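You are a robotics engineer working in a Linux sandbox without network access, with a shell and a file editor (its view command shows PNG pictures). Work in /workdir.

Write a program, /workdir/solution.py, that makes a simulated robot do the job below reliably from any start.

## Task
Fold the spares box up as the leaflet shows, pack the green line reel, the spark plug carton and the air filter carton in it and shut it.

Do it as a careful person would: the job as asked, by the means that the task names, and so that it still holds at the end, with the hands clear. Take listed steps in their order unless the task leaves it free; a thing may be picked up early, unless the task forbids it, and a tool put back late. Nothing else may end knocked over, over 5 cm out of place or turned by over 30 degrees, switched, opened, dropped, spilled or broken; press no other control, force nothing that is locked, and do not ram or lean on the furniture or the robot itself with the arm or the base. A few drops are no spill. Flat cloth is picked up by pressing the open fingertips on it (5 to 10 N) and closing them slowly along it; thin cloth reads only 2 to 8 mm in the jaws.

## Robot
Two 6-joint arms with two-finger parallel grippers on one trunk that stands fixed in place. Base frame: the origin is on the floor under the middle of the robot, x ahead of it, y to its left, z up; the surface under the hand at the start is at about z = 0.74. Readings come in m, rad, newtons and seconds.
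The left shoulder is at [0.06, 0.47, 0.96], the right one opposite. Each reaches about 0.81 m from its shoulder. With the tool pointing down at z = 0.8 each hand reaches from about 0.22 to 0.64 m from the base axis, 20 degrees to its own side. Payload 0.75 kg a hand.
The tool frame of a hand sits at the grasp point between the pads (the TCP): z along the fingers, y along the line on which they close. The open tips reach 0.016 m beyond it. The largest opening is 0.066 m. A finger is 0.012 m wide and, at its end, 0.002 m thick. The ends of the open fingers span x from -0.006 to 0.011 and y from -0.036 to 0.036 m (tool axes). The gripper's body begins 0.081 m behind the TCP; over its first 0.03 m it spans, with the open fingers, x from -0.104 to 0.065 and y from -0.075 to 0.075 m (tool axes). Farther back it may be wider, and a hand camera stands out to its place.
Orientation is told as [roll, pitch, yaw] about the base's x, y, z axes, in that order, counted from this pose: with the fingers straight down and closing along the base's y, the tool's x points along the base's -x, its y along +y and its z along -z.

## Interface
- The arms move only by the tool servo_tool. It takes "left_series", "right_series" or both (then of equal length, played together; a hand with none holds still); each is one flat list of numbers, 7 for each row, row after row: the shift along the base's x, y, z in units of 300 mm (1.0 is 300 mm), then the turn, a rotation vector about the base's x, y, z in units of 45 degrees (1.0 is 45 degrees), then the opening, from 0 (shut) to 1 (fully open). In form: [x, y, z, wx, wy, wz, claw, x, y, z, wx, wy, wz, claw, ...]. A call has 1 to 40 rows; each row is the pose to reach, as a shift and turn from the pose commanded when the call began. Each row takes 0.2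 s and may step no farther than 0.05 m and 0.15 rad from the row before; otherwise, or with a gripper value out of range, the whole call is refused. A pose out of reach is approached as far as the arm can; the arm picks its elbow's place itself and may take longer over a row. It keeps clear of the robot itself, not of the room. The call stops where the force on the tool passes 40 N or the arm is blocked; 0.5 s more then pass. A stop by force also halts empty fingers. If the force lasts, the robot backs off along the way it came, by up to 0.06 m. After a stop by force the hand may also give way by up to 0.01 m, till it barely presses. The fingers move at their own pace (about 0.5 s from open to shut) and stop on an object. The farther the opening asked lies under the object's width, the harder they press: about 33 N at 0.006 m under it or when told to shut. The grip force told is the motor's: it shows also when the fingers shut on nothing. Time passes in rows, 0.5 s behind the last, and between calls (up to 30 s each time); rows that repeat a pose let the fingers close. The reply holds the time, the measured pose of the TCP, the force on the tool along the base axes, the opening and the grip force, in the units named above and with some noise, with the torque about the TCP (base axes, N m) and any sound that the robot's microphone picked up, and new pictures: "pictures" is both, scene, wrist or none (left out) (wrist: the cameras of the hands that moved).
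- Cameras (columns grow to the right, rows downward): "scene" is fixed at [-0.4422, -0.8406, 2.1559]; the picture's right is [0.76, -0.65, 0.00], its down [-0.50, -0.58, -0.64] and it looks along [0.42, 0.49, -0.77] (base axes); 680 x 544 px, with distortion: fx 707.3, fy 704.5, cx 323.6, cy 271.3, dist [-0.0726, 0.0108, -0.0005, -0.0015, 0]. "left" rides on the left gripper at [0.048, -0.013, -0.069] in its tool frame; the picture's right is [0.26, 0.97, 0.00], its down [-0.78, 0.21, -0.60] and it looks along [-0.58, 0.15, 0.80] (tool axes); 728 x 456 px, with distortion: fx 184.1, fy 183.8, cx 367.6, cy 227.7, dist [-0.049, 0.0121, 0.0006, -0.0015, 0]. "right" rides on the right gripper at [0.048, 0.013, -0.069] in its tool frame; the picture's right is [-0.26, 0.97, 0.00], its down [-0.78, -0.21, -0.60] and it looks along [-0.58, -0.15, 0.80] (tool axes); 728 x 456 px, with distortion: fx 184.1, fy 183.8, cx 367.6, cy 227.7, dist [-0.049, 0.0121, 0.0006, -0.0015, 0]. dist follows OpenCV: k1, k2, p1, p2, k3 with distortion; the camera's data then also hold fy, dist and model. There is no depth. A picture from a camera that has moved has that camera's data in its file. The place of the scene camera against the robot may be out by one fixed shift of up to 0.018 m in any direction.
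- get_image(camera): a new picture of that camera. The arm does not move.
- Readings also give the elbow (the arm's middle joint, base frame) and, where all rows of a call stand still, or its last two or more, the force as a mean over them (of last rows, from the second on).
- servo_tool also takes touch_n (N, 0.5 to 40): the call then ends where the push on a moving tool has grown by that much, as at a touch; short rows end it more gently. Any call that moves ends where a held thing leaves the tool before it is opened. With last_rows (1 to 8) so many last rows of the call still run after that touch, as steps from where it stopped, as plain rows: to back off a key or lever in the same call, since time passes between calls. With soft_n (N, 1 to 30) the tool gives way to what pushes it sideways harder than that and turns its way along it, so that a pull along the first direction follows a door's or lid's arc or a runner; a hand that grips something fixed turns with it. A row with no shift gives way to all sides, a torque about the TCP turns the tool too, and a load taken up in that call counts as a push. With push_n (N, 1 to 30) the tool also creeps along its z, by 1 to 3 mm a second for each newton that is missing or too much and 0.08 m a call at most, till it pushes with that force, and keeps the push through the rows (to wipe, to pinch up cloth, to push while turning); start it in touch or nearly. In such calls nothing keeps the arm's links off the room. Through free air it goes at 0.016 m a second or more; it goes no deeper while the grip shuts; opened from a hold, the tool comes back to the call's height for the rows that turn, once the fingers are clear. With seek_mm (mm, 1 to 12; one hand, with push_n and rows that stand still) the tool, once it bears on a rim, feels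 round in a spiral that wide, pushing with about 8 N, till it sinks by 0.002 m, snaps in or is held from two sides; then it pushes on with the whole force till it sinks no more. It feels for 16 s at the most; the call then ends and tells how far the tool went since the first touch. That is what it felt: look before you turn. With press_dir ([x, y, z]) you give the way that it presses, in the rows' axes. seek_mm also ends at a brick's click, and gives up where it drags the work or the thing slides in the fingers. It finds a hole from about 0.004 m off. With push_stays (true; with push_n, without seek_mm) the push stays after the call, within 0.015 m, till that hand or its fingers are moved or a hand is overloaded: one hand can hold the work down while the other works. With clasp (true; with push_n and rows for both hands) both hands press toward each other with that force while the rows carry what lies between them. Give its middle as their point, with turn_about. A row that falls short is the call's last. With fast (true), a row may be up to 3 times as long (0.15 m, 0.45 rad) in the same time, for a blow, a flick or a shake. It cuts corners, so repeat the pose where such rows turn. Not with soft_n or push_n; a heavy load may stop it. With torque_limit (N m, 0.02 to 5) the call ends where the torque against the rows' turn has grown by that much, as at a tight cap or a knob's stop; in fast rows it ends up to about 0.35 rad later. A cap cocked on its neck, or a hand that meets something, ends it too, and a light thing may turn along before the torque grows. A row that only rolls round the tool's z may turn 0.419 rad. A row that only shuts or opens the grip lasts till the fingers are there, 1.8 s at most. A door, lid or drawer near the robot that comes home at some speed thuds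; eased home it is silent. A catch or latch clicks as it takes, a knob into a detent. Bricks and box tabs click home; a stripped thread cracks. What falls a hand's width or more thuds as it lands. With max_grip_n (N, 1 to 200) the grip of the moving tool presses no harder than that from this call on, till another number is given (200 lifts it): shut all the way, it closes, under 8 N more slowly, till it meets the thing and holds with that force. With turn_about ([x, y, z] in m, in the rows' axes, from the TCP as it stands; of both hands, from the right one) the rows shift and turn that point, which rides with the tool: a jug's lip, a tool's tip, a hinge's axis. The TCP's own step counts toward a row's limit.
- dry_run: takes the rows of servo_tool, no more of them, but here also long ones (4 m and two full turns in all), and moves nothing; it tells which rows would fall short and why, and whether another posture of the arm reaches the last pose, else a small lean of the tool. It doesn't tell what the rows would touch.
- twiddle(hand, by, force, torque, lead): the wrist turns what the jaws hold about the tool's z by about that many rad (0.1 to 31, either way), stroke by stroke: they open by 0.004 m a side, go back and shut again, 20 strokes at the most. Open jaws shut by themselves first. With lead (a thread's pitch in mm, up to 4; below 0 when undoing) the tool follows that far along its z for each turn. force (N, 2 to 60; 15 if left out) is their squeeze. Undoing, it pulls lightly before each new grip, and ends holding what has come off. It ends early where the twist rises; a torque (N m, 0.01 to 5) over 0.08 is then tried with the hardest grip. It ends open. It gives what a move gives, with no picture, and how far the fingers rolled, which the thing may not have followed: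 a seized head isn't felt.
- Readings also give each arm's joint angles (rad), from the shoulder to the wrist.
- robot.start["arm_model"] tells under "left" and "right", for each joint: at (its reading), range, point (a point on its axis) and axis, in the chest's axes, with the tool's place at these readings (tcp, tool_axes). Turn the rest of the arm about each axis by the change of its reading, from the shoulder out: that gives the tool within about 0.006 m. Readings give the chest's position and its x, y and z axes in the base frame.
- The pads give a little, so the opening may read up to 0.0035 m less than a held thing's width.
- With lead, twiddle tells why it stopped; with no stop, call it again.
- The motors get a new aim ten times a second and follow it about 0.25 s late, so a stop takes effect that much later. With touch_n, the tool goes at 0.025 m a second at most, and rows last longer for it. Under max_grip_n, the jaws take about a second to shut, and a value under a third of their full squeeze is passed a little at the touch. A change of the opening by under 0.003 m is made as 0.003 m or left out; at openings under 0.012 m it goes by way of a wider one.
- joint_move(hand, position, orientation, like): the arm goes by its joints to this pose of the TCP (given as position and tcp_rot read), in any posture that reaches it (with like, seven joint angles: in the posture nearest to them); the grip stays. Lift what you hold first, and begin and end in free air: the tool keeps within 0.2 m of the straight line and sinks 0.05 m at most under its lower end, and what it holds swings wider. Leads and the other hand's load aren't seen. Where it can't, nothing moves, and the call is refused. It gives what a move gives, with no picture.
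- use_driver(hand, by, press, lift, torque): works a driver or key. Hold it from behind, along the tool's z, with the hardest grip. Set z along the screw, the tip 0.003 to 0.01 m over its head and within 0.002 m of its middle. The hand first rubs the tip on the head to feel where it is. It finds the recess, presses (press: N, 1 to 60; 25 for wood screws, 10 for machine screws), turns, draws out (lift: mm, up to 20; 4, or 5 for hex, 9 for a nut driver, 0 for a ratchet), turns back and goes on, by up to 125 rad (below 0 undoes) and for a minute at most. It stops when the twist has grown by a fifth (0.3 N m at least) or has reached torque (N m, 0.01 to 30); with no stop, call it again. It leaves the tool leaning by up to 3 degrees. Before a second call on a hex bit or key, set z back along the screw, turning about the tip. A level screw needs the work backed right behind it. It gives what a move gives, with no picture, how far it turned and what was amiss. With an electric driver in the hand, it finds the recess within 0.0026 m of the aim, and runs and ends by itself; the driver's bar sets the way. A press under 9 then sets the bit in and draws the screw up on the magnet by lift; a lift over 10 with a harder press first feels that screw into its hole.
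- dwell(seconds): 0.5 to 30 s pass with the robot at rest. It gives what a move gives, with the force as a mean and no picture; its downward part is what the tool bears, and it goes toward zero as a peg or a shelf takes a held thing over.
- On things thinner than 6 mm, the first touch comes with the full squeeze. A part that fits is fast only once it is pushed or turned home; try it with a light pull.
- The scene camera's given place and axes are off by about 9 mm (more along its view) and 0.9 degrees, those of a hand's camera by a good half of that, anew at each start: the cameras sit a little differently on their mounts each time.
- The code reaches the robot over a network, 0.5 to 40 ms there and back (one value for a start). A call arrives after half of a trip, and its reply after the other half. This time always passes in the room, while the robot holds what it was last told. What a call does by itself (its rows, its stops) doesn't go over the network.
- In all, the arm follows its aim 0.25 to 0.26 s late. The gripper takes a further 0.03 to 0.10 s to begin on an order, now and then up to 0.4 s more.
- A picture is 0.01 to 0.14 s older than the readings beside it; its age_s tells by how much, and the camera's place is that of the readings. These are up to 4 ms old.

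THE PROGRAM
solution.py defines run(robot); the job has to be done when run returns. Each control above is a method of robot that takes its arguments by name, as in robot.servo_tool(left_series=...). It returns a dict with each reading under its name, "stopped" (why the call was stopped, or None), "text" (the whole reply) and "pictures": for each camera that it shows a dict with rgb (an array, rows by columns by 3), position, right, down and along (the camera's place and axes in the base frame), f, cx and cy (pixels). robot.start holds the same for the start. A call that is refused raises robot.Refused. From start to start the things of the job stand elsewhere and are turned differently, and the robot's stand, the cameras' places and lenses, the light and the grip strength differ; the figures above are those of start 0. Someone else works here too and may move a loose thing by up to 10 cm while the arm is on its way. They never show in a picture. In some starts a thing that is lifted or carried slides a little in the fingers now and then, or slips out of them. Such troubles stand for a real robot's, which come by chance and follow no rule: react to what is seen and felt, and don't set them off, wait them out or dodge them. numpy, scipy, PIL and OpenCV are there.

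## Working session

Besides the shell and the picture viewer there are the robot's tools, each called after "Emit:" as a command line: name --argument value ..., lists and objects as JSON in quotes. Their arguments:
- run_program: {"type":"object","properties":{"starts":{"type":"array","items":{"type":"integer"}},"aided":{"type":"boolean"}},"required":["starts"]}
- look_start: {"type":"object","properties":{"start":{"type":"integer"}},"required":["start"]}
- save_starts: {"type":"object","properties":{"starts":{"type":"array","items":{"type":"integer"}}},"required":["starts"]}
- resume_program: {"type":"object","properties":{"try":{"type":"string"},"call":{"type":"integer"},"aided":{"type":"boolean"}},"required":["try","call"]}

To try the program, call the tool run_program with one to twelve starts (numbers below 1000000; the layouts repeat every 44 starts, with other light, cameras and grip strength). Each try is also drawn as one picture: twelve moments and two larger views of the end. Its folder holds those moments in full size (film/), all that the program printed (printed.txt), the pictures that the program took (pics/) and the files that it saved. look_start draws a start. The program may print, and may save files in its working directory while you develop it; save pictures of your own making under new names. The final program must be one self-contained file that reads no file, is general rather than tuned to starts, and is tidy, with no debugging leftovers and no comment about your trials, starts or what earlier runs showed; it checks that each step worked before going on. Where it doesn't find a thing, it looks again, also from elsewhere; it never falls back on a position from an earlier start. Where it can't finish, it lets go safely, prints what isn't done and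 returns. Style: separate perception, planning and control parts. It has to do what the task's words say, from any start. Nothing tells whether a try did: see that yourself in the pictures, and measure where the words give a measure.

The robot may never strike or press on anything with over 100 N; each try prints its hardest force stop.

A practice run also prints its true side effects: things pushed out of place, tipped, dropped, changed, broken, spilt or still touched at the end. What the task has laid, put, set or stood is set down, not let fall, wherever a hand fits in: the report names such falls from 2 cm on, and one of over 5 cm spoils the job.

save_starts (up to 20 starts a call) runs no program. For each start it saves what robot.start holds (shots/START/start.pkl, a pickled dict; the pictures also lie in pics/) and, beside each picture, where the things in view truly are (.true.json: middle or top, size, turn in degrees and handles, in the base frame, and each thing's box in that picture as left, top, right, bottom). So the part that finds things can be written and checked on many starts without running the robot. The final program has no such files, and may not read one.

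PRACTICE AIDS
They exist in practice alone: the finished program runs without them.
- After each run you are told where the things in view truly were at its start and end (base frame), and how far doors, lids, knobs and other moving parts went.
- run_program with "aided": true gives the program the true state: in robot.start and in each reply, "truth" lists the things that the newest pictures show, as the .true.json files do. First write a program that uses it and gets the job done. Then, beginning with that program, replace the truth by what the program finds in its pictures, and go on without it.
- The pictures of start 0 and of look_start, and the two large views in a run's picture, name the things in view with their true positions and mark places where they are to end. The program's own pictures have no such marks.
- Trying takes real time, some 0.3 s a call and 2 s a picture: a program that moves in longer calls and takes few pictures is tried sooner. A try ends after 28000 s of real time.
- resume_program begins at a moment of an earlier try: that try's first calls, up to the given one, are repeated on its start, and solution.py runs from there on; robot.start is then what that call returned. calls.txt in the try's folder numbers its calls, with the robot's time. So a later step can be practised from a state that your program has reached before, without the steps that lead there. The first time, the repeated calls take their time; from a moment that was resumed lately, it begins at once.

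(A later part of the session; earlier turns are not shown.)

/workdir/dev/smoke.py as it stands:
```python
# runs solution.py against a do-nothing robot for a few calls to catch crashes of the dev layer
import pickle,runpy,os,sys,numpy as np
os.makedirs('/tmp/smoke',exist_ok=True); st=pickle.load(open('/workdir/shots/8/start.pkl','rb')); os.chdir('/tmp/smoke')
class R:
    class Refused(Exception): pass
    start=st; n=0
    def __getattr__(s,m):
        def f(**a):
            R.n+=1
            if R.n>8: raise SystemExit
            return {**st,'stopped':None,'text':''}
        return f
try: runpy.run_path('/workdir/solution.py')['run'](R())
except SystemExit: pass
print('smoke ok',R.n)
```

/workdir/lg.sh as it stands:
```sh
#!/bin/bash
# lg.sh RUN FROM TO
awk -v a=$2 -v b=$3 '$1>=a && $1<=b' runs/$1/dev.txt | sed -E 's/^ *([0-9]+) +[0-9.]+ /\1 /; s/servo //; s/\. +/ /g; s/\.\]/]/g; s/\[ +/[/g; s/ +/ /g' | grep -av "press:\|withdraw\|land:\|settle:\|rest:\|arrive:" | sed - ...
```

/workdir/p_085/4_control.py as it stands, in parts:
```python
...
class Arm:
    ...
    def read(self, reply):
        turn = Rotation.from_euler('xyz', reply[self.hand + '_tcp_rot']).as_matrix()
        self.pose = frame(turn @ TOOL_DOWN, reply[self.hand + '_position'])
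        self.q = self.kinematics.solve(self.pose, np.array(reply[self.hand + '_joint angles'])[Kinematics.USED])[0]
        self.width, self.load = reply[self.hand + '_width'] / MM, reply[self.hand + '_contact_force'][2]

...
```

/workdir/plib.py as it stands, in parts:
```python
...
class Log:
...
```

Emit:
run_program --starts '[20,36,9,29,17,24]' --aided true

```text
start 20: the program ran to its end; ended at 1374 s after 866 calls; force stops 0; side effects: none; picture: runs/086_start20/film.png
truly, at the start (base frame, m): spares box middle [0.385, -0.232, 0.741], turned 158.0 degrees; green line reel middle [0.299, 0.049, 0.749], turned -89.0 degrees; spares box inside top [0.384, -0.234, 0.743], turned 158.0 degrees; spark plug carton middle [0.364, 0.062, 0.749], turned -61.0 degrees; air filter carton middle [0.442, 0.073, 0.748], turned -85.0 degrees; spares box right side middle [0.288, -0.194, 0.741], turned to 0.0 degrees (shut 90.0, open 0.0); spares box back wall middle [0.35, -0.32, 0.741], turned to -0.0 degrees (shut 90.0, open 0.0); spares box front wall middle [0.42, -0.144, 0.741], turned to -0.0 degrees (shut 90.0, open 0.0); spares box right back ear middle [0.254, -0.281, 0.741], turned to 0.0 degrees (shut 90.0, open 0.0); spares box right front ear middle [0.324, -0.104, 0.741], turned to -0.0 degrees (shut 90.0, open 0.0); spares box wall top middle [0.429, -0.12, 0.741], turned to -0.0 degrees (shut 90.0, open 0.0); spares box left side middle [0.482, -0.27, 0.741], turned to 0.0 degrees (shut 90.0, open 0.0); spares box inner wall middle [0.439, -0.097, 0.741], turned to 0.0 degrees (shut 90.0, open 0.0); spares box left back ear middle [0.447, -0.357, 0.741], turned to 0.0 degrees (shut 90.0, open 0.0); spares box left front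 ear middle [0.517, -0.18, 0.741], turned to -0.0 degrees (shut 90.0, open 0.0); spares box lid middle [0.317, -0.402, 0.741], turned to -0.0 degrees (shut 90.0, open 0.0)
truly, at the end (base frame, m): spares box middle [0.352, 0.01, 0.741], turned -174.0 degrees; air filter carton middle [0.377, 0.27, 0.748], turned -107.0 degrees; spares box lid flap middle [0.364, -0.11, 0.913], turned to 72.7 degrees (shut 90.0, open 0.0); spares box lid middle [0.364, -0.109, 0.839], turned to 29.4 degrees (shut 90.0, open 0.0); spares box right lid wing middle [0.287, -0.101, 0.846], turned to 96.8 degrees (shut 90.0, open 0.0); spares box wall top middle [0.345, 0.078, 0.787], turned to 90.6 degrees (shut 90.0, open 0.0); spares box front wall middle [0.345, 0.081, 0.764], turned to 89.4 degrees (shut 90.0, open 0.0); spares box inner wall middle [0.346, 0.074, 0.764], turned to 88.5 degrees (shut 90.0, open 0.0); spares box right front ear middle [0.293, 0.073, 0.763], turned to 89.6 degrees (shut 90.0, open 0.0); spares box back wall middle [0.361, -0.077, 0.758], turned to 46.4 degrees (shut 90.0, open 0.0); spares box right back ear middle [0.303, -0.062, 0.763], turned to 93.4 degrees (shut 90.0, open 0.0); spares box right side middle [0.271, 0.002, 0.764], turned to 91.3 degrees (shut 90.0, open 0.0); spares box leaflet middle [0.676, -0.256, 0.873], turned -84.0 degrees
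truly, parts that move: spares box right side turns from 90 (shut) to 0 (open) degrees: 0 at the start, 0 to 146.4 on the way, 91.3 at the end; spares box back wall turns from 90 (shut) to 0 (open) degrees: -0 at the start, -0.6 to 90.7 on the way, 46.4 at the end; spares box front wall turns from 90 (shut) to 0 (open) degrees: -0 at the start, -0 to 90.7 on the way, 89.4 at the end; spares box right back ear turns from 90 (shut) to 0 (open) degrees: 0 at the start, -27.9 to 160.1 on the way, 93.4 at the end; spares box right front ear turns from 90 (shut) to 0 (open) degrees: -0 at the start, -27.9 to 150.9 on the way, 89.6 at the end; spares box wall top turns from 90 (shut) to 0 (open) degrees: -0 at the start, -0.1 to 92.5 on the way, 90.6 at the end; spares box left side turns from 90 (shut) to 0 (open) degrees: 0 at the start, 0 to 142.9 on the way, 91.6 at the end; spares box inner wall turns from 90 (shut) to 0 (open) degrees: 0 at the start, 0 to 122.2 on the way, 88.5 at the end
10 finding the bo@0 7s 0.385 -0.232 -22 
74 making room fo@10 100s 0.385 -0.232 -22 
94 drag to 0.390 -0.060 0 err [ 10. -12.  -3.]
126 far side@74 85s 0.397 -0.069 -3 FS=83 FFE=-4 FBE=-4
156 near side@126 60s 0.394 -0.067 -3 NS=84 NFE=-12 NBE=-12
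173 drag to 0.345 0.010 6 err [ 8. -6. -2.]
195 far front ear@156 63s 0.354 0.008 5 FFE=86
215 near front ear@195 43s 0.356 0.012 4 NFE=87
264 heard click, click
276 front@215 100s 0.356 0.013 4 NS=90 front=89 top=92 inner=87 FS=90 FFE=90
297 off [-1. -2.  0.] FBE 123/92
297 far back ear@276 44s 0.357 0.012 4 FBE=92
319 near back ear@297 45s 0.357 0.006 5 NBE=94
350 far wing@319 59s 0.358 0.009 4 FW=96
380 off [ 1. -3. -0.] NW 114/97
380 near wing@350 60s 0.352 0.013 5 NW=97
409 flap@380 50s 0.352 0.012 6 flap=72
434 back@409 58s 0.352 0.010 6 back=46 lid=29
462 green line ree@434 37s 0.352 0.010 6 
485 spark plug car@462 33s 0.352 0.010 6 
584 TROUBLE  filter carton 0 the air filter carton is not in the box pack:1940
584 air filter car@485 141s 0.352 0.010 6 
667 TROUBLE  filter carton 1 the air filter carton is not in the box pack:1940
667 air filter car@590 105s 0.352 0.010 6 
778 TROUBLE  filter carton 2 the air filter carton is not in the box pack:1940
778 air filter car@673 141s 0.352 0.010 6 
860 TROUBLE  filter carton 3 the air filter carton is not in the box pack:1940
860 air filter car@784 100s 0.352 0.010 6 
Not done (the air filter carton is not in the box): packing the air filter carton, shutting the box
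866 END t=1374 pics=204

start 36: the program ran to its end; ended at 1132 s after 654 calls; force stops 0; side effects: none; picture: runs/086_start36/film.png
truly, at the start (base frame, m): spares box middle [0.448, -0.127, 0.741], turned 159.0 degrees; green line reel middle [0.318, 0.106, 0.749], turned -108.0 degrees; spares box inside top [0.447, -0.128, 0.743], turned 159.0 degrees; spark plug carton middle [0.452, 0.118, 0.749], turned -93.0 degrees; air filter carton middle [0.513, 0.087, 0.748], turned -68.0 degrees; spares box right back ear middle [0.317, -0.177, 0.741], turned to 0.0 degrees (shut 90.0, open 0.0); spares box right side middle [0.35, -0.089, 0.741], turned to 0.0 degrees (shut 90.0, open 0.0); spares box back wall middle [0.414, -0.215, 0.741], turned to -0.0 degrees (shut 90.0, open 0.0); spares box right lid wing middle [0.293, -0.266, 0.741], turned to 0.0 degrees (shut 90.0, open 0.0); spares box right front ear middle [0.385, 0.001, 0.741], turned to -0.0 degrees (shut 90.0, open 0.0); spares box lid middle [0.382, -0.298, 0.741], turned to -0.0 degrees (shut 90.0, open 0.0); spares box front wall middle [0.482, -0.039, 0.741], turned to -0.0 degrees (shut 90.0, open 0.0); spares box wall top middle [0.491, -0.015, 0.741], turned to -0.0 degrees (shut 90.0, open 0.0); spares box left back ear middle [0.511, -0.251, 0.741], turned to 0.0 degrees (shut 90.0, open 0.0); spares box left side middle [0.545, -0.164, 0.741], turned to 0.0 degrees (shut 90.0, open 0.0); spares box inner wall middle [0.5, 0.009, 0.741], turned to 0.0 degrees (shut 90.0, open 0.0)
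truly, at the end (base frame, m): spares box middle [0.354, 0.013, 0.741], turned -172.0 degrees; spares box inside top [0.354, 0.011, 0.743], turned -172.0 degrees; spares box wall top middle [0.344, 0.081, 0.787], turned to 85.8 degrees (shut 90.0, open 0.0); spares box front wall middle [0.344, 0.084, 0.764], turned to 89.4 degrees (shut 90.0, open 0.0); spares box inner wall middle [0.345, 0.077, 0.765], turned to 93.3 degrees (shut 90.0, open 0.0); spares box lid flap middle [0.345, 0.072, 0.763], turned to 84.8 degrees (shut 90.0, open 0.0); spares box right front ear middle [0.292, 0.073, 0.763], turned to 89.6 degrees (shut 90.0, open 0.0); spares box back wall middle [0.364, -0.059, 0.764], turned to 87.5 degrees (shut 90.0, open 0.0); spares box lid middle [0.355, 0.006, 0.784], turned to 94.9 degrees (shut 90.0, open 0.0); spares box left side middle [0.434, 0.024, 0.764], turned to 91.6 degrees (shut 90.0, open 0.0); spares box right lid wing middle [0.281, -0.002, 0.767], turned to 100.7 degrees (shut 90.0, open 0.0); spares box right side middle [0.273, 0.002, 0.764], turned to 91.4 degrees (shut 90.0, open 0.0); spares box leaflet middle [0.732, -0.193, 0.873], turned -86.0 degrees
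truly, parts that move: spares box right back ear turns from 90 (shut) to 0 (open) degrees: 0 at the start, -25.8 to 159.6 on the way, 91 at the end; spares box right side turns from 90 (shut) to 0 (open) degrees: 0 at the start, 0 to 145.4 on the way, 91.4 at the end; spares box back wall turns from 90 (shut) to 0 (open) degrees: -0 at the start, -0.8 to 90.7 on the way, 87.5 at the end; spares box right lid wing turns from 90 (shut) to 0 (open) degrees: 0 at the start, 0 to 172 on the way, 100.7 at the end; spares box right front ear turns from 90 (shut) to 0 (open) degrees: -0 at the start, -25.8 to 149.7 on the way, 89.6 at the end; spares box lid turns from 90 (shut) to 0 (open) degrees: -0 at the start, -0.3 to 95.3 on the way, 94.9 at the end; spares box front wall turns from 90 (shut) to 0 (open) degrees: -0 at the start, -0 to 90.6 on the way, 89.4 at the end; spares box wall top turns from 90 (shut) to 0 (open) degrees: -0 at the start, -0.1 to 87.6 on the way, 85.8 at the end
10 finding the bo@0 7s 0.448 -0.127 -21 
78 making room fo@10 105s 0.448 -0.127 -21 
96 drag to 0.390 -0.060 0 err [20. -4. -6.]
128 far side@78 79s 0.410 -0.064 -7 FBE=-6 FS=83 FFE=-6
144 drag to 0.370 -0.020 6 err [10. -5. -2.]
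176 near side@128 78s 0.381 -0.026 4 NFE=-10 NBE=-10 NS=84
193 drag to 0.345 0.010 6 err [ 4. -5. -1.]
214 far front ear@176 61s 0.355 0.010 6 FFE=86
235 near front ear@214 43s 0.356 0.012 6 NFE=86
281 heard click, click
293 front@235 94s 0.356 0.013 5 NFE=90 NS=89 inner=92 top=88 front=89 FS=89 FFE=90
314 far back ear@293 44s 0.357 0.012 6 FBE=91 FS=92
334 near back ear@314 43s 0.357 0.008 7 NBE=93
365 far wing@334 59s 0.358 0.006 6 FW=95
373 REACH press:1531 left hand out of reach, approached as far as the arm can: row 4 (row 4: joint 2 at its end (1 is at the shoulder); short by 0.005 m and 0.017 rad)
373 TROUBLE  the near wing 0 a pose is out of reach fold:1799>press:1531>move:1468>call:1429
373 near wing@365 14s 0.359 0.003 7 
414 TROUBLE  the near wing 1 the near wing sprang back fold:1803>check:1809
414 near wing@379 63s 0.350 0.019 6 
451 near wing@418 61s 0.351 0.016 7 NW=101
482 flap@451 51s 0.351 0.015 7 flap=68
509 back@482 61s 0.353 0.011 8 back=47 lid=31
532 green line ree@509 32s 0.353 0.011 8 
545 STOP :1938>carry:1707>put_down:1720 row 7 (left hand): the held thing left the tool; the commanded pose is now
545 TROUBLE rk plug carton 0 stopped in row 7 (left hand): the held thing left the tool;  pack:1938>carry:1707>put_down:1720>move:1468>call:1429
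545 spark plug car@532 16s 0.353 0.011 8 
576 spark plug car@553 32s 0.353 0.011 8 
591 STOP :1938>carry:1707>put_down:1720 row 9 (left hand): the held thing left the tool; the commanded pose is now
591 TROUBLE  filter carton 0 stopped in row 9 (left hand): the held thing left the tool;  pack:1938>carry:1707>put_down:1720>move:1468>call:1429
591 air filter car@576 30s 0.353 0.011 8 
625 air filter car@599 53s 0.355 0.011 8 
654 shutting the b@625 60s 0.354 0.013 8 back=88 lid=95 flap=85
654 END t=1132 pics=130

start 9: the program ran to its end; ended at 1108 s after 647 calls; force stops 0; side effects: none; picture: runs/086_start9/film.png
truly, at the start (base frame, m): spares box middle [0.371, -0.195, 0.741], turned -176.0 degrees; green line reel middle [0.293, 0.111, 0.749], turned -118.0 degrees; spares box inside top [0.371, -0.197, 0.743], turned -176.0 degrees; spark plug carton middle [0.37, 0.153, 0.749], turned -113.0 degrees; air filter carton middle [0.46, 0.116, 0.748], turned -76.0 degrees; spares box back wall middle [0.377, -0.289, 0.741], turned to -0.0 degrees (shut 90.0, open 0.0); spares box right side middle [0.267, -0.202, 0.741], turned to 0.0 degrees (shut 90.0, open 0.0); spares box right back ear middle [0.273, -0.296, 0.741], turned to 0.0 degrees (shut 90.0, open 0.0); spares box front wall middle [0.364, -0.101, 0.741], turned to -0.0 degrees (shut 90.0, open 0.0); spares box left side middle [0.475, -0.188, 0.741], turned to 0.0 degrees (shut 90.0, open 0.0); spares box left back ear middle [0.481, -0.282, 0.741], turned to 0.0 degrees (shut 90.0, open 0.0); spares box lid middle [0.383, -0.378, 0.741], turned to -0.0 degrees (shut 90.0, open 0.0); spares box right front ear middle [0.26, -0.106, 0.741], turned to -0.0 degrees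 (shut 90.0, open 0.0); spares box wall top middle [0.363, -0.075, 0.741], turned to -0.0 degrees (shut 90.0, open 0.0); spares box right lid wing middle [0.289, -0.387, 0.741], turned to 0.0 degrees (shut 90.0, open 0.0); spares box inner wall middle [0.361, -0.05, 0.741], turned to 0.0 degrees (shut 90.0, open 0.0)
truly, at the end (base frame, m): spares box middle [0.35, 0.019, 0.741], turned -168.0 degrees; spares box inside top [0.351, 0.017, 0.743], turned -168.0 degrees; spares box wall top middle [0.336, 0.086, 0.787], turned to 82.8 degrees (shut 90.0, open 0.0); spares box front wall middle [0.335, 0.089, 0.764], turned to 89.4 degrees (shut 90.0, open 0.0); spares box inner wall middle [0.337, 0.082, 0.765], turned to 96.2 degrees (shut 90.0, open 0.0); spares box lid flap middle [0.338, 0.078, 0.763], turned to 84.6 degrees (shut 90.0, open 0.0); spares box back wall middle [0.365, -0.052, 0.764], turned to 87.4 degrees (shut 90.0, open 0.0); spares box lid middle [0.352, 0.012, 0.784], turned to 95.1 degrees (shut 90.0, open 0.0); spares box left side middle [0.429, 0.036, 0.764], turned to 91.6 degrees (shut 90.0, open 0.0); spares box right lid wing middle [0.278, -0.001, 0.767], turned to 97.2 degrees (shut 90.0, open 0.0); spares box right side middle [0.271, 0.002, 0.764], turned to 91.5 degrees (shut 90.0, open 0.0); spares box leaflet middle [0.645, -0.176, 0.873], turned -91.0 degrees
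truly, parts that move: spares box back wall turns from 90 (shut) to 0 (open) degrees: -0 at the start, -0 to 90.7 on the way, 87.4 at the end; spares box right side turns from 90 (shut) to 0 (open) degrees: 0 at the start, 0 to 147.2 on the way, 91.5 at the end; spares box right back ear turns from 90 (shut) to 0 (open) degrees: 0 at the start, -29.8 to 160.9 on the way, 89.9 at the end; spares box front wall turns from 90 (shut) to 0 (open) degrees: -0 at the start, -0 to 90.6 on the way, 89.4 at the end; spares box left side turns from 90 (shut) to 0 (open) degrees: 0 at the start, 0 to 142.8 on the way, 91.6 at the end; spares box left back ear turns from 90 (shut) to 0 (open) degrees: 0 at the start, -18.6 to 158 on the way, 89.6 at the end; spares box lid turns from 90 (shut) to 0 (open) degrees: -0 at the start, -0.5 to 95.2 on the way, 95.1 at the end; spares box right front ear turns from 90 (shut) to 0 (open) degrees: -0 at the start, -29.9 to 151.2 on the way, 89.6 at the end
10 finding the bo@0 7s 0.371 -0.195 4 
96 making room fo@10 124s 0.371 -0.195 4 
114 drag to 0.390 -0.060 0 err [  0. -14.   1.]
146 far side@96 81s 0.392 -0.077 0 FS=83 FFE=-4 FBE=-4
177 near side@146 60s 0.390 -0.073 0 NS=85 NFE=-13 NBE=-13
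194 drag to 0.345 0.010 6 err [11. -8. -1.]
215 far front ear@177 64s 0.355 -0.002 5 FFE=86
236 near front ear@215 44s 0.357 0.001 5 NFE=87
263 TROUBLE ding the front 0 the inner wall is not between the fingers fold:1801>roll_front:1875>crease_front:1865
263 front@236 39s 0.359 0.003 4 front=4 top=6 inner=4
291 TROUBLE ding the front 1 the inner wall is not between the fingers fold:1801>roll_front:1875>crease_front:1865
291 front@270 27s 0.362 0.003 3 
334 off [ 1. -5.  0.] inner 69/45
348 heard click, click
360 front@298 99s 0.363 0.005 3 NS=89 front=89 top=83 inner=96 FS=89 FFE=90
382 far back ear@360 46s 0.364 0.003 3 FS=92 FBE=92
403 near back ear@382 44s 0.364 -0.001 4 NS=92 NBE=94
434 far wing@403 59s 0.365 0.003 4 FW=99
451 drag to 0.340 0.030 14 err [ 9. -3. -3.]
482 near wing@434 80s 0.348 0.023 12 NW=97
513 flap@482 53s 0.348 0.021 12 flap=66
540 back@513 60s 0.350 0.017 12 back=46 lid=30
563 green line ree@540 33s 0.350 0.017 12 
588 spark plug car@563 35s 0.350 0.017 12 
618 air filter car@588 48s 0.352 0.017 12 
647 shutting the b@618 67s 0.350 0.019 12 NBE=90 back=87 lid=95 flap=85
647 END t=1107 pics=129

start 29: the program ran to its end; ended at 1170 s after 663 calls; force stops 0; side effects: none; picture: runs/086_start29/film.png
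truly, at the start (base frame, m): spares box middle [0.319, -0.151, 0.741], turned -169.0 degrees; green line reel middle [0.258, 0.119, 0.749], turned -66.0 degrees; spares box inside top [0.319, -0.153, 0.743], turned -169.0 degrees; spark plug carton middle [0.326, 0.112, 0.749], turned -72.0 degrees; air filter carton middle [0.437, 0.083, 0.748], turned -116.0 degrees; spares box back wall middle [0.337, -0.243, 0.741], turned to -0.0 degrees (shut 90.0, open 0.0); spares box left back ear middle [0.439, -0.222, 0.741], turned to 0.0 degrees (shut 90.0, open 0.0); spares box inner wall middle [0.29, -0.008, 0.741], turned to 0.0 degrees (shut 90.0, open 0.0); spares box left side middle [0.421, -0.131, 0.741], turned to 0.0 degrees (shut 90.0, open 0.0); spares box lid middle [0.355, -0.331, 0.741], turned to -0.0 degrees (shut 90.0, open 0.0); spares box wall top middle [0.295, -0.033, 0.741], turned to -0.0 degrees (shut 90.0, open 0.0); spares box leaflet middle [0.615, -0.228, 0.873], turned -104.0 degrees; spares box right back ear middle [0.235, -0.263, 0.741], turned to 0.0 degrees (shut 90.0, open 0.0); spares box left lid wing middle [0.447, -0.315, 0.741], turned to 0.0 degrees (shut 90.0, open 0.0); spares box front wall middle [0.3, -0.059, 0.741], turned to -0.0 degrees (shut 90.0, open 0.0); spares box right side middle [0.216, -0.171, 0.741], turned to 0.0 degrees (shut 90.0, open 0.0)
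truly, at the end (base frame, m): spares box middle [0.345, -0.01, 0.741], turned -171.0 degrees; spares box wall top middle [0.334, 0.058, 0.787], turned to 88.8 degrees (shut 90.0, open 0.0); spares box lid flap middle [0.335, 0.049, 0.783], turned to 90.6 degrees (shut 90.0, open 0.0); spares box front wall middle [0.333, 0.061, 0.764], turned to 89.4 degrees (shut 90.0, open 0.0); spares box right front ear middle [0.282, 0.049, 0.764], turned to 89.6 degrees (shut 90.0, open 0.0); spares box back wall middle [0.357, -0.082, 0.764], turned to 86.6 degrees (shut 90.0, open 0.0); spares box lid middle [0.346, -0.018, 0.794], turned to 86.8 degrees (shut 90.0, open 0.0); spares box left side middle [0.425, 0.003, 0.764], turned to 91.5 degrees (shut 90.0, open 0.0); spares box right lid wing middle [0.272, -0.025, 0.778], turned to 98.7 degrees (shut 90.0, open 0.0); spares box right side middle [0.265, -0.023, 0.764], turned to 90.8 degrees (shut 90.0, open 0.0); spares box leaflet middle [0.615, -0.228, 0.873], turned -104.0 degrees; orange t-shirt middle [0.484, -0.622, 0.777], its own corners (two of the hem, then the upper outer ends) [[0.412, -0.621, 0.741], [0.483, -0.608, 0.742], [0.536, -0.711, 0.741], [0.435, -0.548, 0.742]], the middle of its top edge [0.573, -0.633, 0.745], 18% lying open
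truly, parts that move: spares box back wall turns from 90 (shut) to 0 (open) degrees: -0 at the start, -0.6 to 90.7 on the way, 86.6 at the end; spares box left back ear turns from 90 (shut) to 0 (open) degrees: 0 at the start, -13.2 to 157.6 on the way, 89.4 at the end; spares box inner wall turns from 90 (shut) to 0 (open) degrees: 0 at the start, 0 to 121.9 on the way, 90.3 at the end; spares box left side turns from 90 (shut) to 0 (open) degrees: 0 at the start, 0 to 140.8 on the way, 91.5 at the end; spares box lid turns from 90 (shut) to 0 (open) degrees: -0 at the start, -0.2 to 95.4 on the way, 86.8 at the end; spares box wall top turns from 90 (shut) to 0 (open) degrees: -0 at the start, -0.1 to 90 on the way, 88.8 at the end; spares box right back ear turns from 90 (shut) to 0 (open) degrees: 0 at the start, -31.9 to 160.7 on the way, 89.4 at the end; spares box left lid wing turns from 90 (shut) to 0 (open) degrees: 0 at the start, 0 to 167.1 on the way, 96.8 at the end
10 finding the bo@0 7s 0.319 -0.151 11 
73 making room fo@10 98s 0.319 -0.151 11 
95 drag to 0.400 -0.010 -14 err [-16. -20.   5.]
127 far side@73 84s 0.381 -0.032 -9 FS=82
159 near side@127 60s 0.378 -0.027 -9 NS=85 NBE=-14 NFE=-14
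175 drag to 0.345 0.010 6 err [10. -1. -3.]
197 far front ear@159 64s 0.356 0.011 3 FFE=86
217 near front ear@197 42s 0.360 0.020 3 NFE=87
249 off [-0. -2. -1.] top 65/3 inner 5/49
249 TROUBLE ding the front 0 the front wall is not creased fold:1801>roll_front:1878
249 front@217 56s 0.361 0.022 4 front=32 top=3 inner=49
268 off [ 2. -7. -1.] top 20/3 inner 69/49
281 heard click, click
293 front@254 55s 0.361 0.022 3 NS=89 front=89 FS=89 top=89 inner=90 FFE=90
309 drag to 0.325 -0.000 14 err [20. 10. -7.]
331 far back ear@293 65s 0.344 0.008 7 FBE=92
353 near back ear@331 46s 0.345 0.003 8 NBE=94
384 far wing@353 60s 0.346 0.000 8 FW=98
415 TROUBLE  the near wing 0 the near wing sprang back fold:1803>check:1809
415 near wing@384 61s 0.345 0.000 8 NW=4
452 off [ 3.  0. -1.] NW 117/100
452 near wing@419 61s 0.344 0.000 9 NW=100
482 off [ 2.  1. -1.] flap 38/66
482 TROUBLE lding the flap 0 the flap sprang back fold:1803>check:1809
482 flap@452 51s 0.345 -0.002 9 flap=66
490 off [ 3.  1. -1.] flap 39/66
510 flap@486 39s 0.346 -0.005 9 flap=84
535 back@510 59s 0.347 -0.006 9 back=47 lid=30
556 green line ree@535 31s 0.347 -0.006 9 
579 spark plug car@556 34s 0.347 -0.006 9 
603 air filter car@579 44s 0.347 -0.006 9 
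631 TROUBLE utting the box 0 the back sprang back check:1809
631 shutting the b@603 62s 0.345 -0.008 9 back=53 NBE=89 lid=56
663 shutting the b@635 59s 0.345 -0.010 9 back=87 lid=87 flap=91
663 END t=1169 pics=133

start 17: the program ran to its end; ended at 1109 s after 662 calls; force stops 0; side effects: none; picture: runs/086_start17/film.png
truly, at the start (base frame, m): spares box middle [0.487, -0.263, 0.741], turned -176.0 degrees; green line reel middle [0.363, 0.049, 0.749], turned -74.0 degrees; spares box inside top [0.487, -0.265, 0.743], turned -176.0 degrees; spark plug carton middle [0.458, 0.109, 0.749], turned -65.0 degrees; air filter carton middle [0.592, 0.073, 0.748], turned -102.0 degrees; spares box right back ear middle [0.389, -0.363, 0.741], turned to 0.0 degrees (shut 90.0, open 0.0); spares box right side middle [0.383, -0.27, 0.741], turned to 0.0 degrees (shut 90.0, open 0.0); spares box back wall middle [0.493, -0.358, 0.741], turned to -0.0 degrees (shut 90.0, open 0.0); spares box right lid wing middle [0.404, -0.455, 0.741], turned to 0.0 degrees (shut 90.0, open 0.0); spares box lid middle [0.498, -0.446, 0.741], turned to -0.0 degrees (shut 90.0, open 0.0); spares box right front ear middle [0.377, -0.173, 0.741], turned to -0.0 degrees (shut 90.0, open 0.0); spares box front wall middle [0.481, -0.169, 0.741], turned to -0.0 degrees (shut 90.0, open 0.0); spares box left back ear middle [0.596, -0.351, 0.741], turned to 0.0 degrees (shut 90.0, open 0.0); spares box left side middle [0.591, -0.257, 0.741], turned to 0.0 degrees (shut 90.0, open 0.0); spares box wall top middle [0.479, -0.144, 0.741], turned to -0.0 degrees (shut 90.0, open 0.0); spares box left lid wing middle [0.592, -0.443, 0.741], turned to 0.0 degrees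 (shut 90.0, open 0.0)
truly, at the end (base frame, m): spares box inside top [0.395, 0.014, 0.743], turned -178.0 degrees; spares box wall top middle [0.392, 0.084, 0.787], turned to 90.1 degrees (shut 90.0, open 0.0); spares box front wall middle [0.392, 0.087, 0.764], turned to 89.4 degrees (shut 90.0, open 0.0); spares box inner wall middle [0.392, 0.08, 0.764], turned to 89.0 degrees (shut 90.0, open 0.0); spares box lid flap middle [0.392, 0.076, 0.762], turned to 84.2 degrees (shut 90.0, open 0.0); spares box right front ear middle [0.339, 0.082, 0.764], turned to 89.6 degrees (shut 90.0, open 0.0); spares box back wall middle [0.398, -0.057, 0.764], turned to 87.4 degrees (shut 90.0, open 0.0); spares box lid middle [0.395, 0.009, 0.783], turned to 95.4 degrees (shut 90.0, open 0.0); spares box left side middle [0.475, 0.019, 0.764], turned to 91.6 degrees (shut 90.0, open 0.0); spares box right side middle [0.313, 0.012, 0.764], turned to 89.7 degrees (shut 90.0, open 0.0); spares box right lid wing middle [0.319, 0.008, 0.766], turned to 94.9 degrees (shut 90.0, open 0.0); spares box leaflet middle [0.769, -0.231, 0.873], turned -80.0 degrees
truly, parts that move: spares box right back ear turns from 90 (shut) to 0 (open) degrees: 0 at the start, -27.4 to 160.5 on the way, 89.4 at the end; spares box right side turns from 90 (shut) to 0 (open) degrees: 0 at the start, 0 to 145.9 on the way, 89.7 at the end; spares box back wall turns from 90 (shut) to 0 (open) degrees: -0 at the start, -0.7 to 90.7 on the way, 87.4 at the end; spares box right lid wing turns from 90 (shut) to 0 (open) degrees: 0 at the start, 0 to 163 on the way, 94.9 at the end; spares box lid turns from 90 (shut) to 0 (open) degrees: -0 at the start, -0.2 to 95.5 on the way, 95.4 at the end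; spares box right front ear turns from 90 (shut) to 0 (open) degrees: -0 at the start, -27.4 to 150.9 on the way, 89.6 at the end; spares box front wall turns from 90 (shut) to 0 (open) degrees: -0 at the start, -0 to 90.7 on the way, 89.4 at the end; spares box left back ear turns from 90 (shut) to 0 (open) degrees: 0 at the start, -17.2 to 158.8 on the way, 89.5 at the end
10 finding the bo@0 7s 0.487 -0.263 4 
70 making room fo@10 101s 0.487 -0.263 4 
91 drag to 0.420 -0.080 -2 err [ 43. -89.  -3.]
109 drag to 0.420 -0.080 -2 err [  9. -14.  -0.]
124 drag to 0.420 -0.080 -2 err [ 3. -4. -0.]
156 far side@70 134s 0.417 -0.086 -3 FFE=-3 FS=82 FBE=-3
173 drag to 0.425 0.040 8 err [  3. -15.  -3.]
205 near side@156 80s 0.426 0.020 5 NFE=-11 NS=84 NBE=-11
220 drag to 0.400 0.030 4 err [ 4. -2.  1.]
241 far front ear@205 59s 0.405 0.029 5 FFE=85
263 near front ear@241 43s 0.405 0.033 4 NFE=87
311 heard click, click
323 front@263 96s 0.406 0.034 4 NS=90 front=89 top=90 inner=89 FFE=90 FS=90
342 drag to 0.400 -0.080 8 err [ 1. 14. -1.]
364 far back ear@323 66s 0.402 -0.074 7 FBE=92
385 near back ear@364 44s 0.400 -0.076 8 NBE=94
403 drag to 0.410 0.060 2 err [  2. -19.   0.]
444 far wing@385 94s 0.417 0.039 -1 FW=92
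459 drag to 0.410 0.080 8 err [ 5. -5. -2.]
490 near wing@444 76s 0.413 0.074 5 NW=95
518 flap@490 48s 0.410 0.075 6 flap=66
535 drag to 0.390 0.010 0 err [4. 7. 2.]
560 off [-1.  4. -0.] back 31/47 lid 53/28
560 back@518 76s 0.394 0.014 2 back=47 lid=28
583 green line ree@560 32s 0.394 0.014 2 
605 spark plug car@583 32s 0.394 0.013 2 
635 air filter car@605 57s 0.396 0.013 2 
662 shutting the b@635 54s 0.395 0.016 2 NBE=89 back=87 lid=95 flap=84
662 END t=1109 pics=136

start 24: the program ran to its end; ended at 521 s after 319 calls; force stops 0; side effects: none; picture: runs/086_start24/film.png
truly, at the start (base frame, m): spares box middle [0.427, -0.124, 0.741], turned 152.0 degrees; green line reel middle [0.37, 0.126, 0.749], turned -94.0 degrees; spares box inside top [0.426, -0.126, 0.743], turned 152.0 degrees; spark plug carton middle [0.456, 0.136, 0.749], turned -71.0 degrees; air filter carton middle [0.527, 0.102, 0.748], turned -102.0 degrees; spares box right back ear middle [0.291, -0.159, 0.741], turned to 0.0 degrees (shut 90.0, open 0.0); spares box right side middle [0.335, -0.076, 0.741], turned to 0.0 degrees (shut 90.0, open 0.0); spares box back wall middle [0.383, -0.208, 0.741], turned to -0.0 degrees (shut 90.0, open 0.0); spares box right lid wing middle [0.257, -0.245, 0.741], turned to 0.0 degrees (shut 90.0, open 0.0); spares box lid middle [0.341, -0.287, 0.741], turned to -0.0 degrees (shut 90.0, open 0.0); spares box right front ear middle [0.38, 0.01, 0.741], turned to -0.0 degrees (shut 90.0, open 0.0); spares box front wall middle [0.471, -0.041, 0.741], turned to -0.0 degrees (shut 90.0, open 0.0); spares box left back ear middle [0.475, -0.256, 0.741], turned to 0.0 degrees (shut 90.0, open 0.0); spares box left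 side middle [0.519, -0.173, 0.741], turned to 0.0 degrees (shut 90.0, open 0.0); spares box wall top middle [0.483, -0.018, 0.741], turned to -0.0 degrees (shut 90.0, open 0.0); spares box left lid wing middle [0.423, -0.333, 0.741], turned to 0.0 degrees (shut 90.0, open 0.0)
truly, at the end (base frame, m): spares box middle [0.384, -0.01, 0.742], turned -175.0 degrees; green line reel middle [0.303, 0.264, 0.749], turned -94.0 degrees; spares box inside top [0.385, -0.011, 0.743], turned -175.0 degrees; spark plug carton middle [0.384, 0.263, 0.749], turned -71.0 degrees; air filter carton middle [0.473, 0.267, 0.748], turned -103.0 degrees; spares box inner wall middle [0.374, 0.108, 0.79], turned to 48.7 degrees (shut 90.0, open 0.0); spares box wall top middle [0.374, 0.103, 0.766], turned to 5.4 degrees (shut 90.0, open 0.0); spares box lid middle [0.4, -0.192, 0.742], turned to -0.0 degrees (shut 90.0, open 0.0); spares box lid flap middle [0.408, -0.276, 0.742], turned to 0.0 degrees (shut 90.0, open 0.0); spares box front wall middle [0.376, 0.081, 0.753], turned to 30.2 degrees (shut 90.0, open 0.0); spares box left front ear middle [0.434, 0.066, 0.768], turned to 85.1 degrees (shut 90.0, open 0.0); spares box right lid wing middle [0.307, -0.203, 0.742], turned to 0.1 degrees (shut 90.0, open 0.0); spares box right front ear middle [0.323, 0.055, 0.767], turned to 87.0 degrees (shut 90.0, open 0.0); spares box right back ear middle [0.304, -0.11, 0.763], turned to -10.9 degrees (shut 90.0, open 0.0); spares box left lid wing middle [0.494, -0.187, 0.742], turned to 0.1 degrees (shut 90.0, open 0.0); spares box back wall middle [0.393, -0.103, 0.742], turned to 0.0 degrees (shut 90.0, open 0.0)
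truly, parts that move: spares box right back ear turns from 90 (shut) to 0 (open) degrees: 0 at the start, -26.9 to 0.1 on the way, -10.9 at the end; spares box right side turns from 90 (shut) to 0 (open) degrees: 0 at the start, 0 to 145.8 on the way, 84.4 at the end; spares box back wall turns from 90 (shut) to 0 (open) degrees: -0 at the start, -0 to 0.1 on the way, 0 at the end; spares box right lid wing turns from 90 (shut) to 0 (open) degrees: 0 at the start, 0 to 0.1 on the way, 0.1 at the end; spares box lid turns from 90 (shut) to 0 (open) degrees: -0 at the start, -0.1 to -0 on the way, -0 at the end; spares box right front ear turns from 90 (shut) to 0 (open) degrees: -0 at the start, -26.9 to 150.6 on the way, 87 at the end; spares box front wall turns from 90 (shut) to 0 (open) degrees: -0 at the start, -0 to 61.3 on the way, 30.2 at the end; spares box left back ear turns from 90 (shut) to 0 (open) degrees: 0 at the start, -14.7 to 0.2 on the way, 0.2 at the end
10 finding the bo@0 7s 0.427 -0.124 -28 
77 making room fo@10 117s 0.427 -0.124 -28 
95 drag to 0.390 -0.060 0 err [22. -7. -8.]
127 far side@77 80s 0.416 -0.062 -8 FS=82
144 drag to 0.370 -0.020 8 err [13. -4. -3.]
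176 near side@127 81s 0.384 -0.020 5 NBE=-11 NS=84 NFE=-11
197 far front ear@176 42s 0.384 -0.017 6 FFE=85
218 near front ear@197 43s 0.384 -0.013 6 NFE=87
249 off [-8. -4. -1.] top 63/5 inner 4/49
249 TROUBLE ding the front 0 the front wall is not creased fold:1801>roll_front:1878
249 front@218 54s 0.382 -0.016 6 front=31 top=5 inner=49
270 off [-8. -3. -0.] top 64/5 inner 4/49
270 TROUBLE ding the front 1 the front wall is not creased fold:1801>roll_front:1878
270 front@256 15s 0.383 -0.014 5 
291 off [-8. -4. -0.] top 64/5 inner 4/49
291 TROUBLE ding the front 2 the front wall is not creased fold:1801>roll_front:1878
291 front@277 15s 0.384 -0.012 5 
312 off [-7. -3. -1.] top 64/5 inner 4/49
312 TROUBLE ding the front 3 the front wall is not creased fold:1801>roll_front:1878
312 front@298 15s 0.384 -0.010 5 
Not done (the front wall is not creased): folding the front, folding the far back ear, folding the near back ear, folding the far wing, folding the near wing, folding the flap, folding the back, packing the green line reel, packing the spark plug carton, packing the air filter carton, shutting the box
319 END t=521 pics=65
```

```bash
cd /workdir; cat plib.py show.py; ./lg.sh 086_start24 218 252
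```

```text
import glob,tools,time,pickle,sys
for _f in sorted(glob.glob('/workdir/p/[1-9]*.py')): exec(compile(open(_f).read(),_f,'exec'))
np.set_printoptions(precision=1,suppress=True,linewidth=200)
def startviews(s):
    out={}
    for h in HANDS:
        k=Kinematics(s,h); T=frame(Rotation.from_euler('xyz',s[h+'_tcp_rot']).as_matrix()@TOOL_DOWN,s[h+'_position']); q=k.solve(T,np.array(s[h+'_joint angles'])[k.USED])[0]
        c=Camera(h,k,s['pictures'][h],T); v=View(s['pictures'][h],c,q); v.share=c.calibrate([v]); out[h]=v
    return out
def overlay(v,b):
    im=v.colour[...,::-1].astype(np.uint8).copy(); P=apply(b.box_in_camera(v),folded(b.angles)); 
    for p in v.project(P[P[:,2]>.02]): 
        if abs(p).max()<2000: cv2.circle(im,tuple(np.round(p*4).astype(int)),3,(255,0,255),-1,shift=2)
    return im[::-1,::-1].copy()
class Log:
    def __init__(s,run):
        s.dir=sorted(glob.glob('/workdir/runs/%s*'%run))[0]; L=pickle.load(open(s.dir+'/looks.pkl','rb')); s.pics={r['n']:r for k,r in L if k=='pic'}; s.looks=[r for k,r in L if k=='look']
        s.snaps={k:pickle.loads(v) for k,v in pickle.load(open(s.dir+'/snaps.pkl','rb')).items()}; S=s.snaps['end',0]; st=S['start']; s.cams={}
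        for h in HANDS:
            T=frame(Rotation.from_euler('xyz',st[h+'_tcp_rot']).as_matrix()@TOOL_DOWN,st[h+'_position']); c=s.cams[h]=Camera(h,Kinematics(st,h),st['pictures'][h],T); c.mount,c.table_tint=S['cams'][h]
        if S['table']: s.table=TableMap.__new__(TableMap); s.table.__dict__.update(S['table'])
    def view(s,n):
        r=s.pics[n]; p=dict(r['pic']); p['rgb']=cv2.imdecode(p['rgb'],1); v=View(p,s.cams[r['hand']],r['q']); v.rec=r; return v
    def belief(s,pair):
        b=Belief(); b.mean,b.cov=pair[0].copy(),pair[1].copy(); return b
    def look(s,n): return [l for l in s.looks if n in l['ns']][0]
exec(open('plib.py').read())
# show.py run n... : pictures with the belief after the look ('-' suffix: plain)
L=Log(sys.argv[1]); ims=[]
for a in sys.argv[2:]:
    n=int(a.rstrip('-')); v=L.view(n)
    try: l=L.look(n); b=L.belief(l.get('post') or l['prior'])
    except IndexError: b=L.belief(v.rec['belief'])
    im=v.colour[::-1,::-1,::-1].astype(np.uint8).copy() if a.endswith('-') else overlay(v,b); cv2.putText(im,a,(4,18),0,.6,(0,0,255),2); ims.append(im)
cv2.imwrite('v/a.png',tools.grid(ims,min(2,len(ims))))
218 look lr (0.384, -0.013, 6.0, 0) err [-6.6 -0.6 -0.3] NFE 86/87
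218 near front ear@197 43s 0.384 -0.013 6 NFE=87
218 == folding the front 0
220 look r (0.384, -0.013, 6.0, 0) err [-6.8 -0.8 -0.3] 
227 look l (0.384, -0.011, 6.0, 0) err [-7.1 -1.7 -0.9] 
231 crease_front:1859>flick:1824 l n3 w65.4 F[-3 3 2] tip[-1 137 5] 
232 crease_front:1859>flick:1824 l n2 w66.0 F[-6 6 11] tip[-0 136 6] 
233 crease_front:1859>flick:1826 l n10 w66.0 F[-0 15 -0] tip[1 132 6] r n10 w59.8 F[3 -7 15] tip[1 -50 6] 
234 crease_front:1859>flick:1829 l n14 w66.0 F[2 6 2] tip[3 100 51] top=17 inner=57
235 crease_front:1859>flick:1830 l n6 w65.4 F[-0 1 -2] tip[1 134 70] r n6 w59.5 F[4 6 13] tip[0 -50 6] top=4 inner=26
237 look l (0.384, -0.014, 5.0, 0) err [-7.1 -1.1 -0.4] front -1/-0 top 8/4 inner 22/26
239 look l (0.383, -0.014, 5.0, 0) err [-6.9 -2.4 -0.4] top 8/4 inner 22/26
243 roll_front:1875>crease_front:1863 l n8 w29.5 F[-2 2 3] tip[0 136 14] 
244 crease_front:1864>set_fingers:1505 l n3 w1.9 F[-2 -0 2] tip[1 134 14] front=1 top=9 inner=37
245 roll_front:1875>crease_front:1866 l n38 w1.9 F[-4 13 4] tip[2 88 63] front=61 top=7 inner=42
246 dwell nt:1875>crease_front:1867>dwell:1432 
247 roll_front:1875>crease_front:1868 l n9 w33.8 F[0 0 -3] tip[-1 111 97] front=31 top=5 inner=49
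249 look l (0.382, -0.016, 6.0, 0) err [-8 -4.1 -0.9] front 19/31 top 63/5 inner 4/49
249 off [-8 -4 -1] top 63/5 inner 4/49
249 TROUBLE ding the front 0 the front wall is not creased fold:1801>roll_front:1878
249 front@218 54s 0.382 -0.016 6 front=31 top=5 inner=49
```

```bash
cd /workdir && python3 show.py 086_start24 249 249- 255 256
```

```text
Traceback (most recent call last):
  File "/workdir/show.py", line 5, in <module>
    n=int(a.rstrip('-')); v=L.view(n)
                            ~~~~~~^^^
  File "<string>", line 23, in view
KeyError: 255
```

View /workdir/v/a.png

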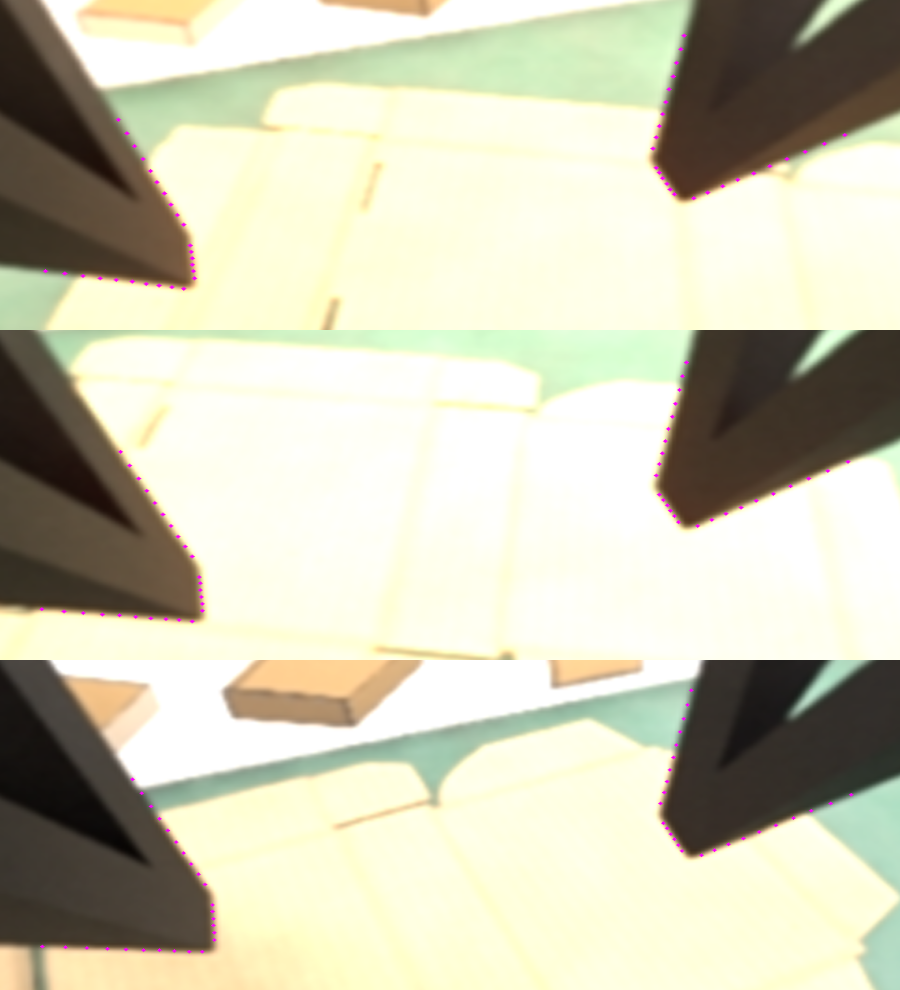

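```bash
cd /workdir && python3 - <<'E'
exec(open('plib.py').read())
L=Log('086_start24'); print([(l['ns'],len(l['outcomes'])) for l in L.looks if 235<l['ns'][0]<275])
E
python3 show.py 086_start24 249 249- 259 260
```

```text
[([237], 19), ([239], 0), ([249], 40), ([259, 260], 52), ([262], 0), ([270], 40)]
```

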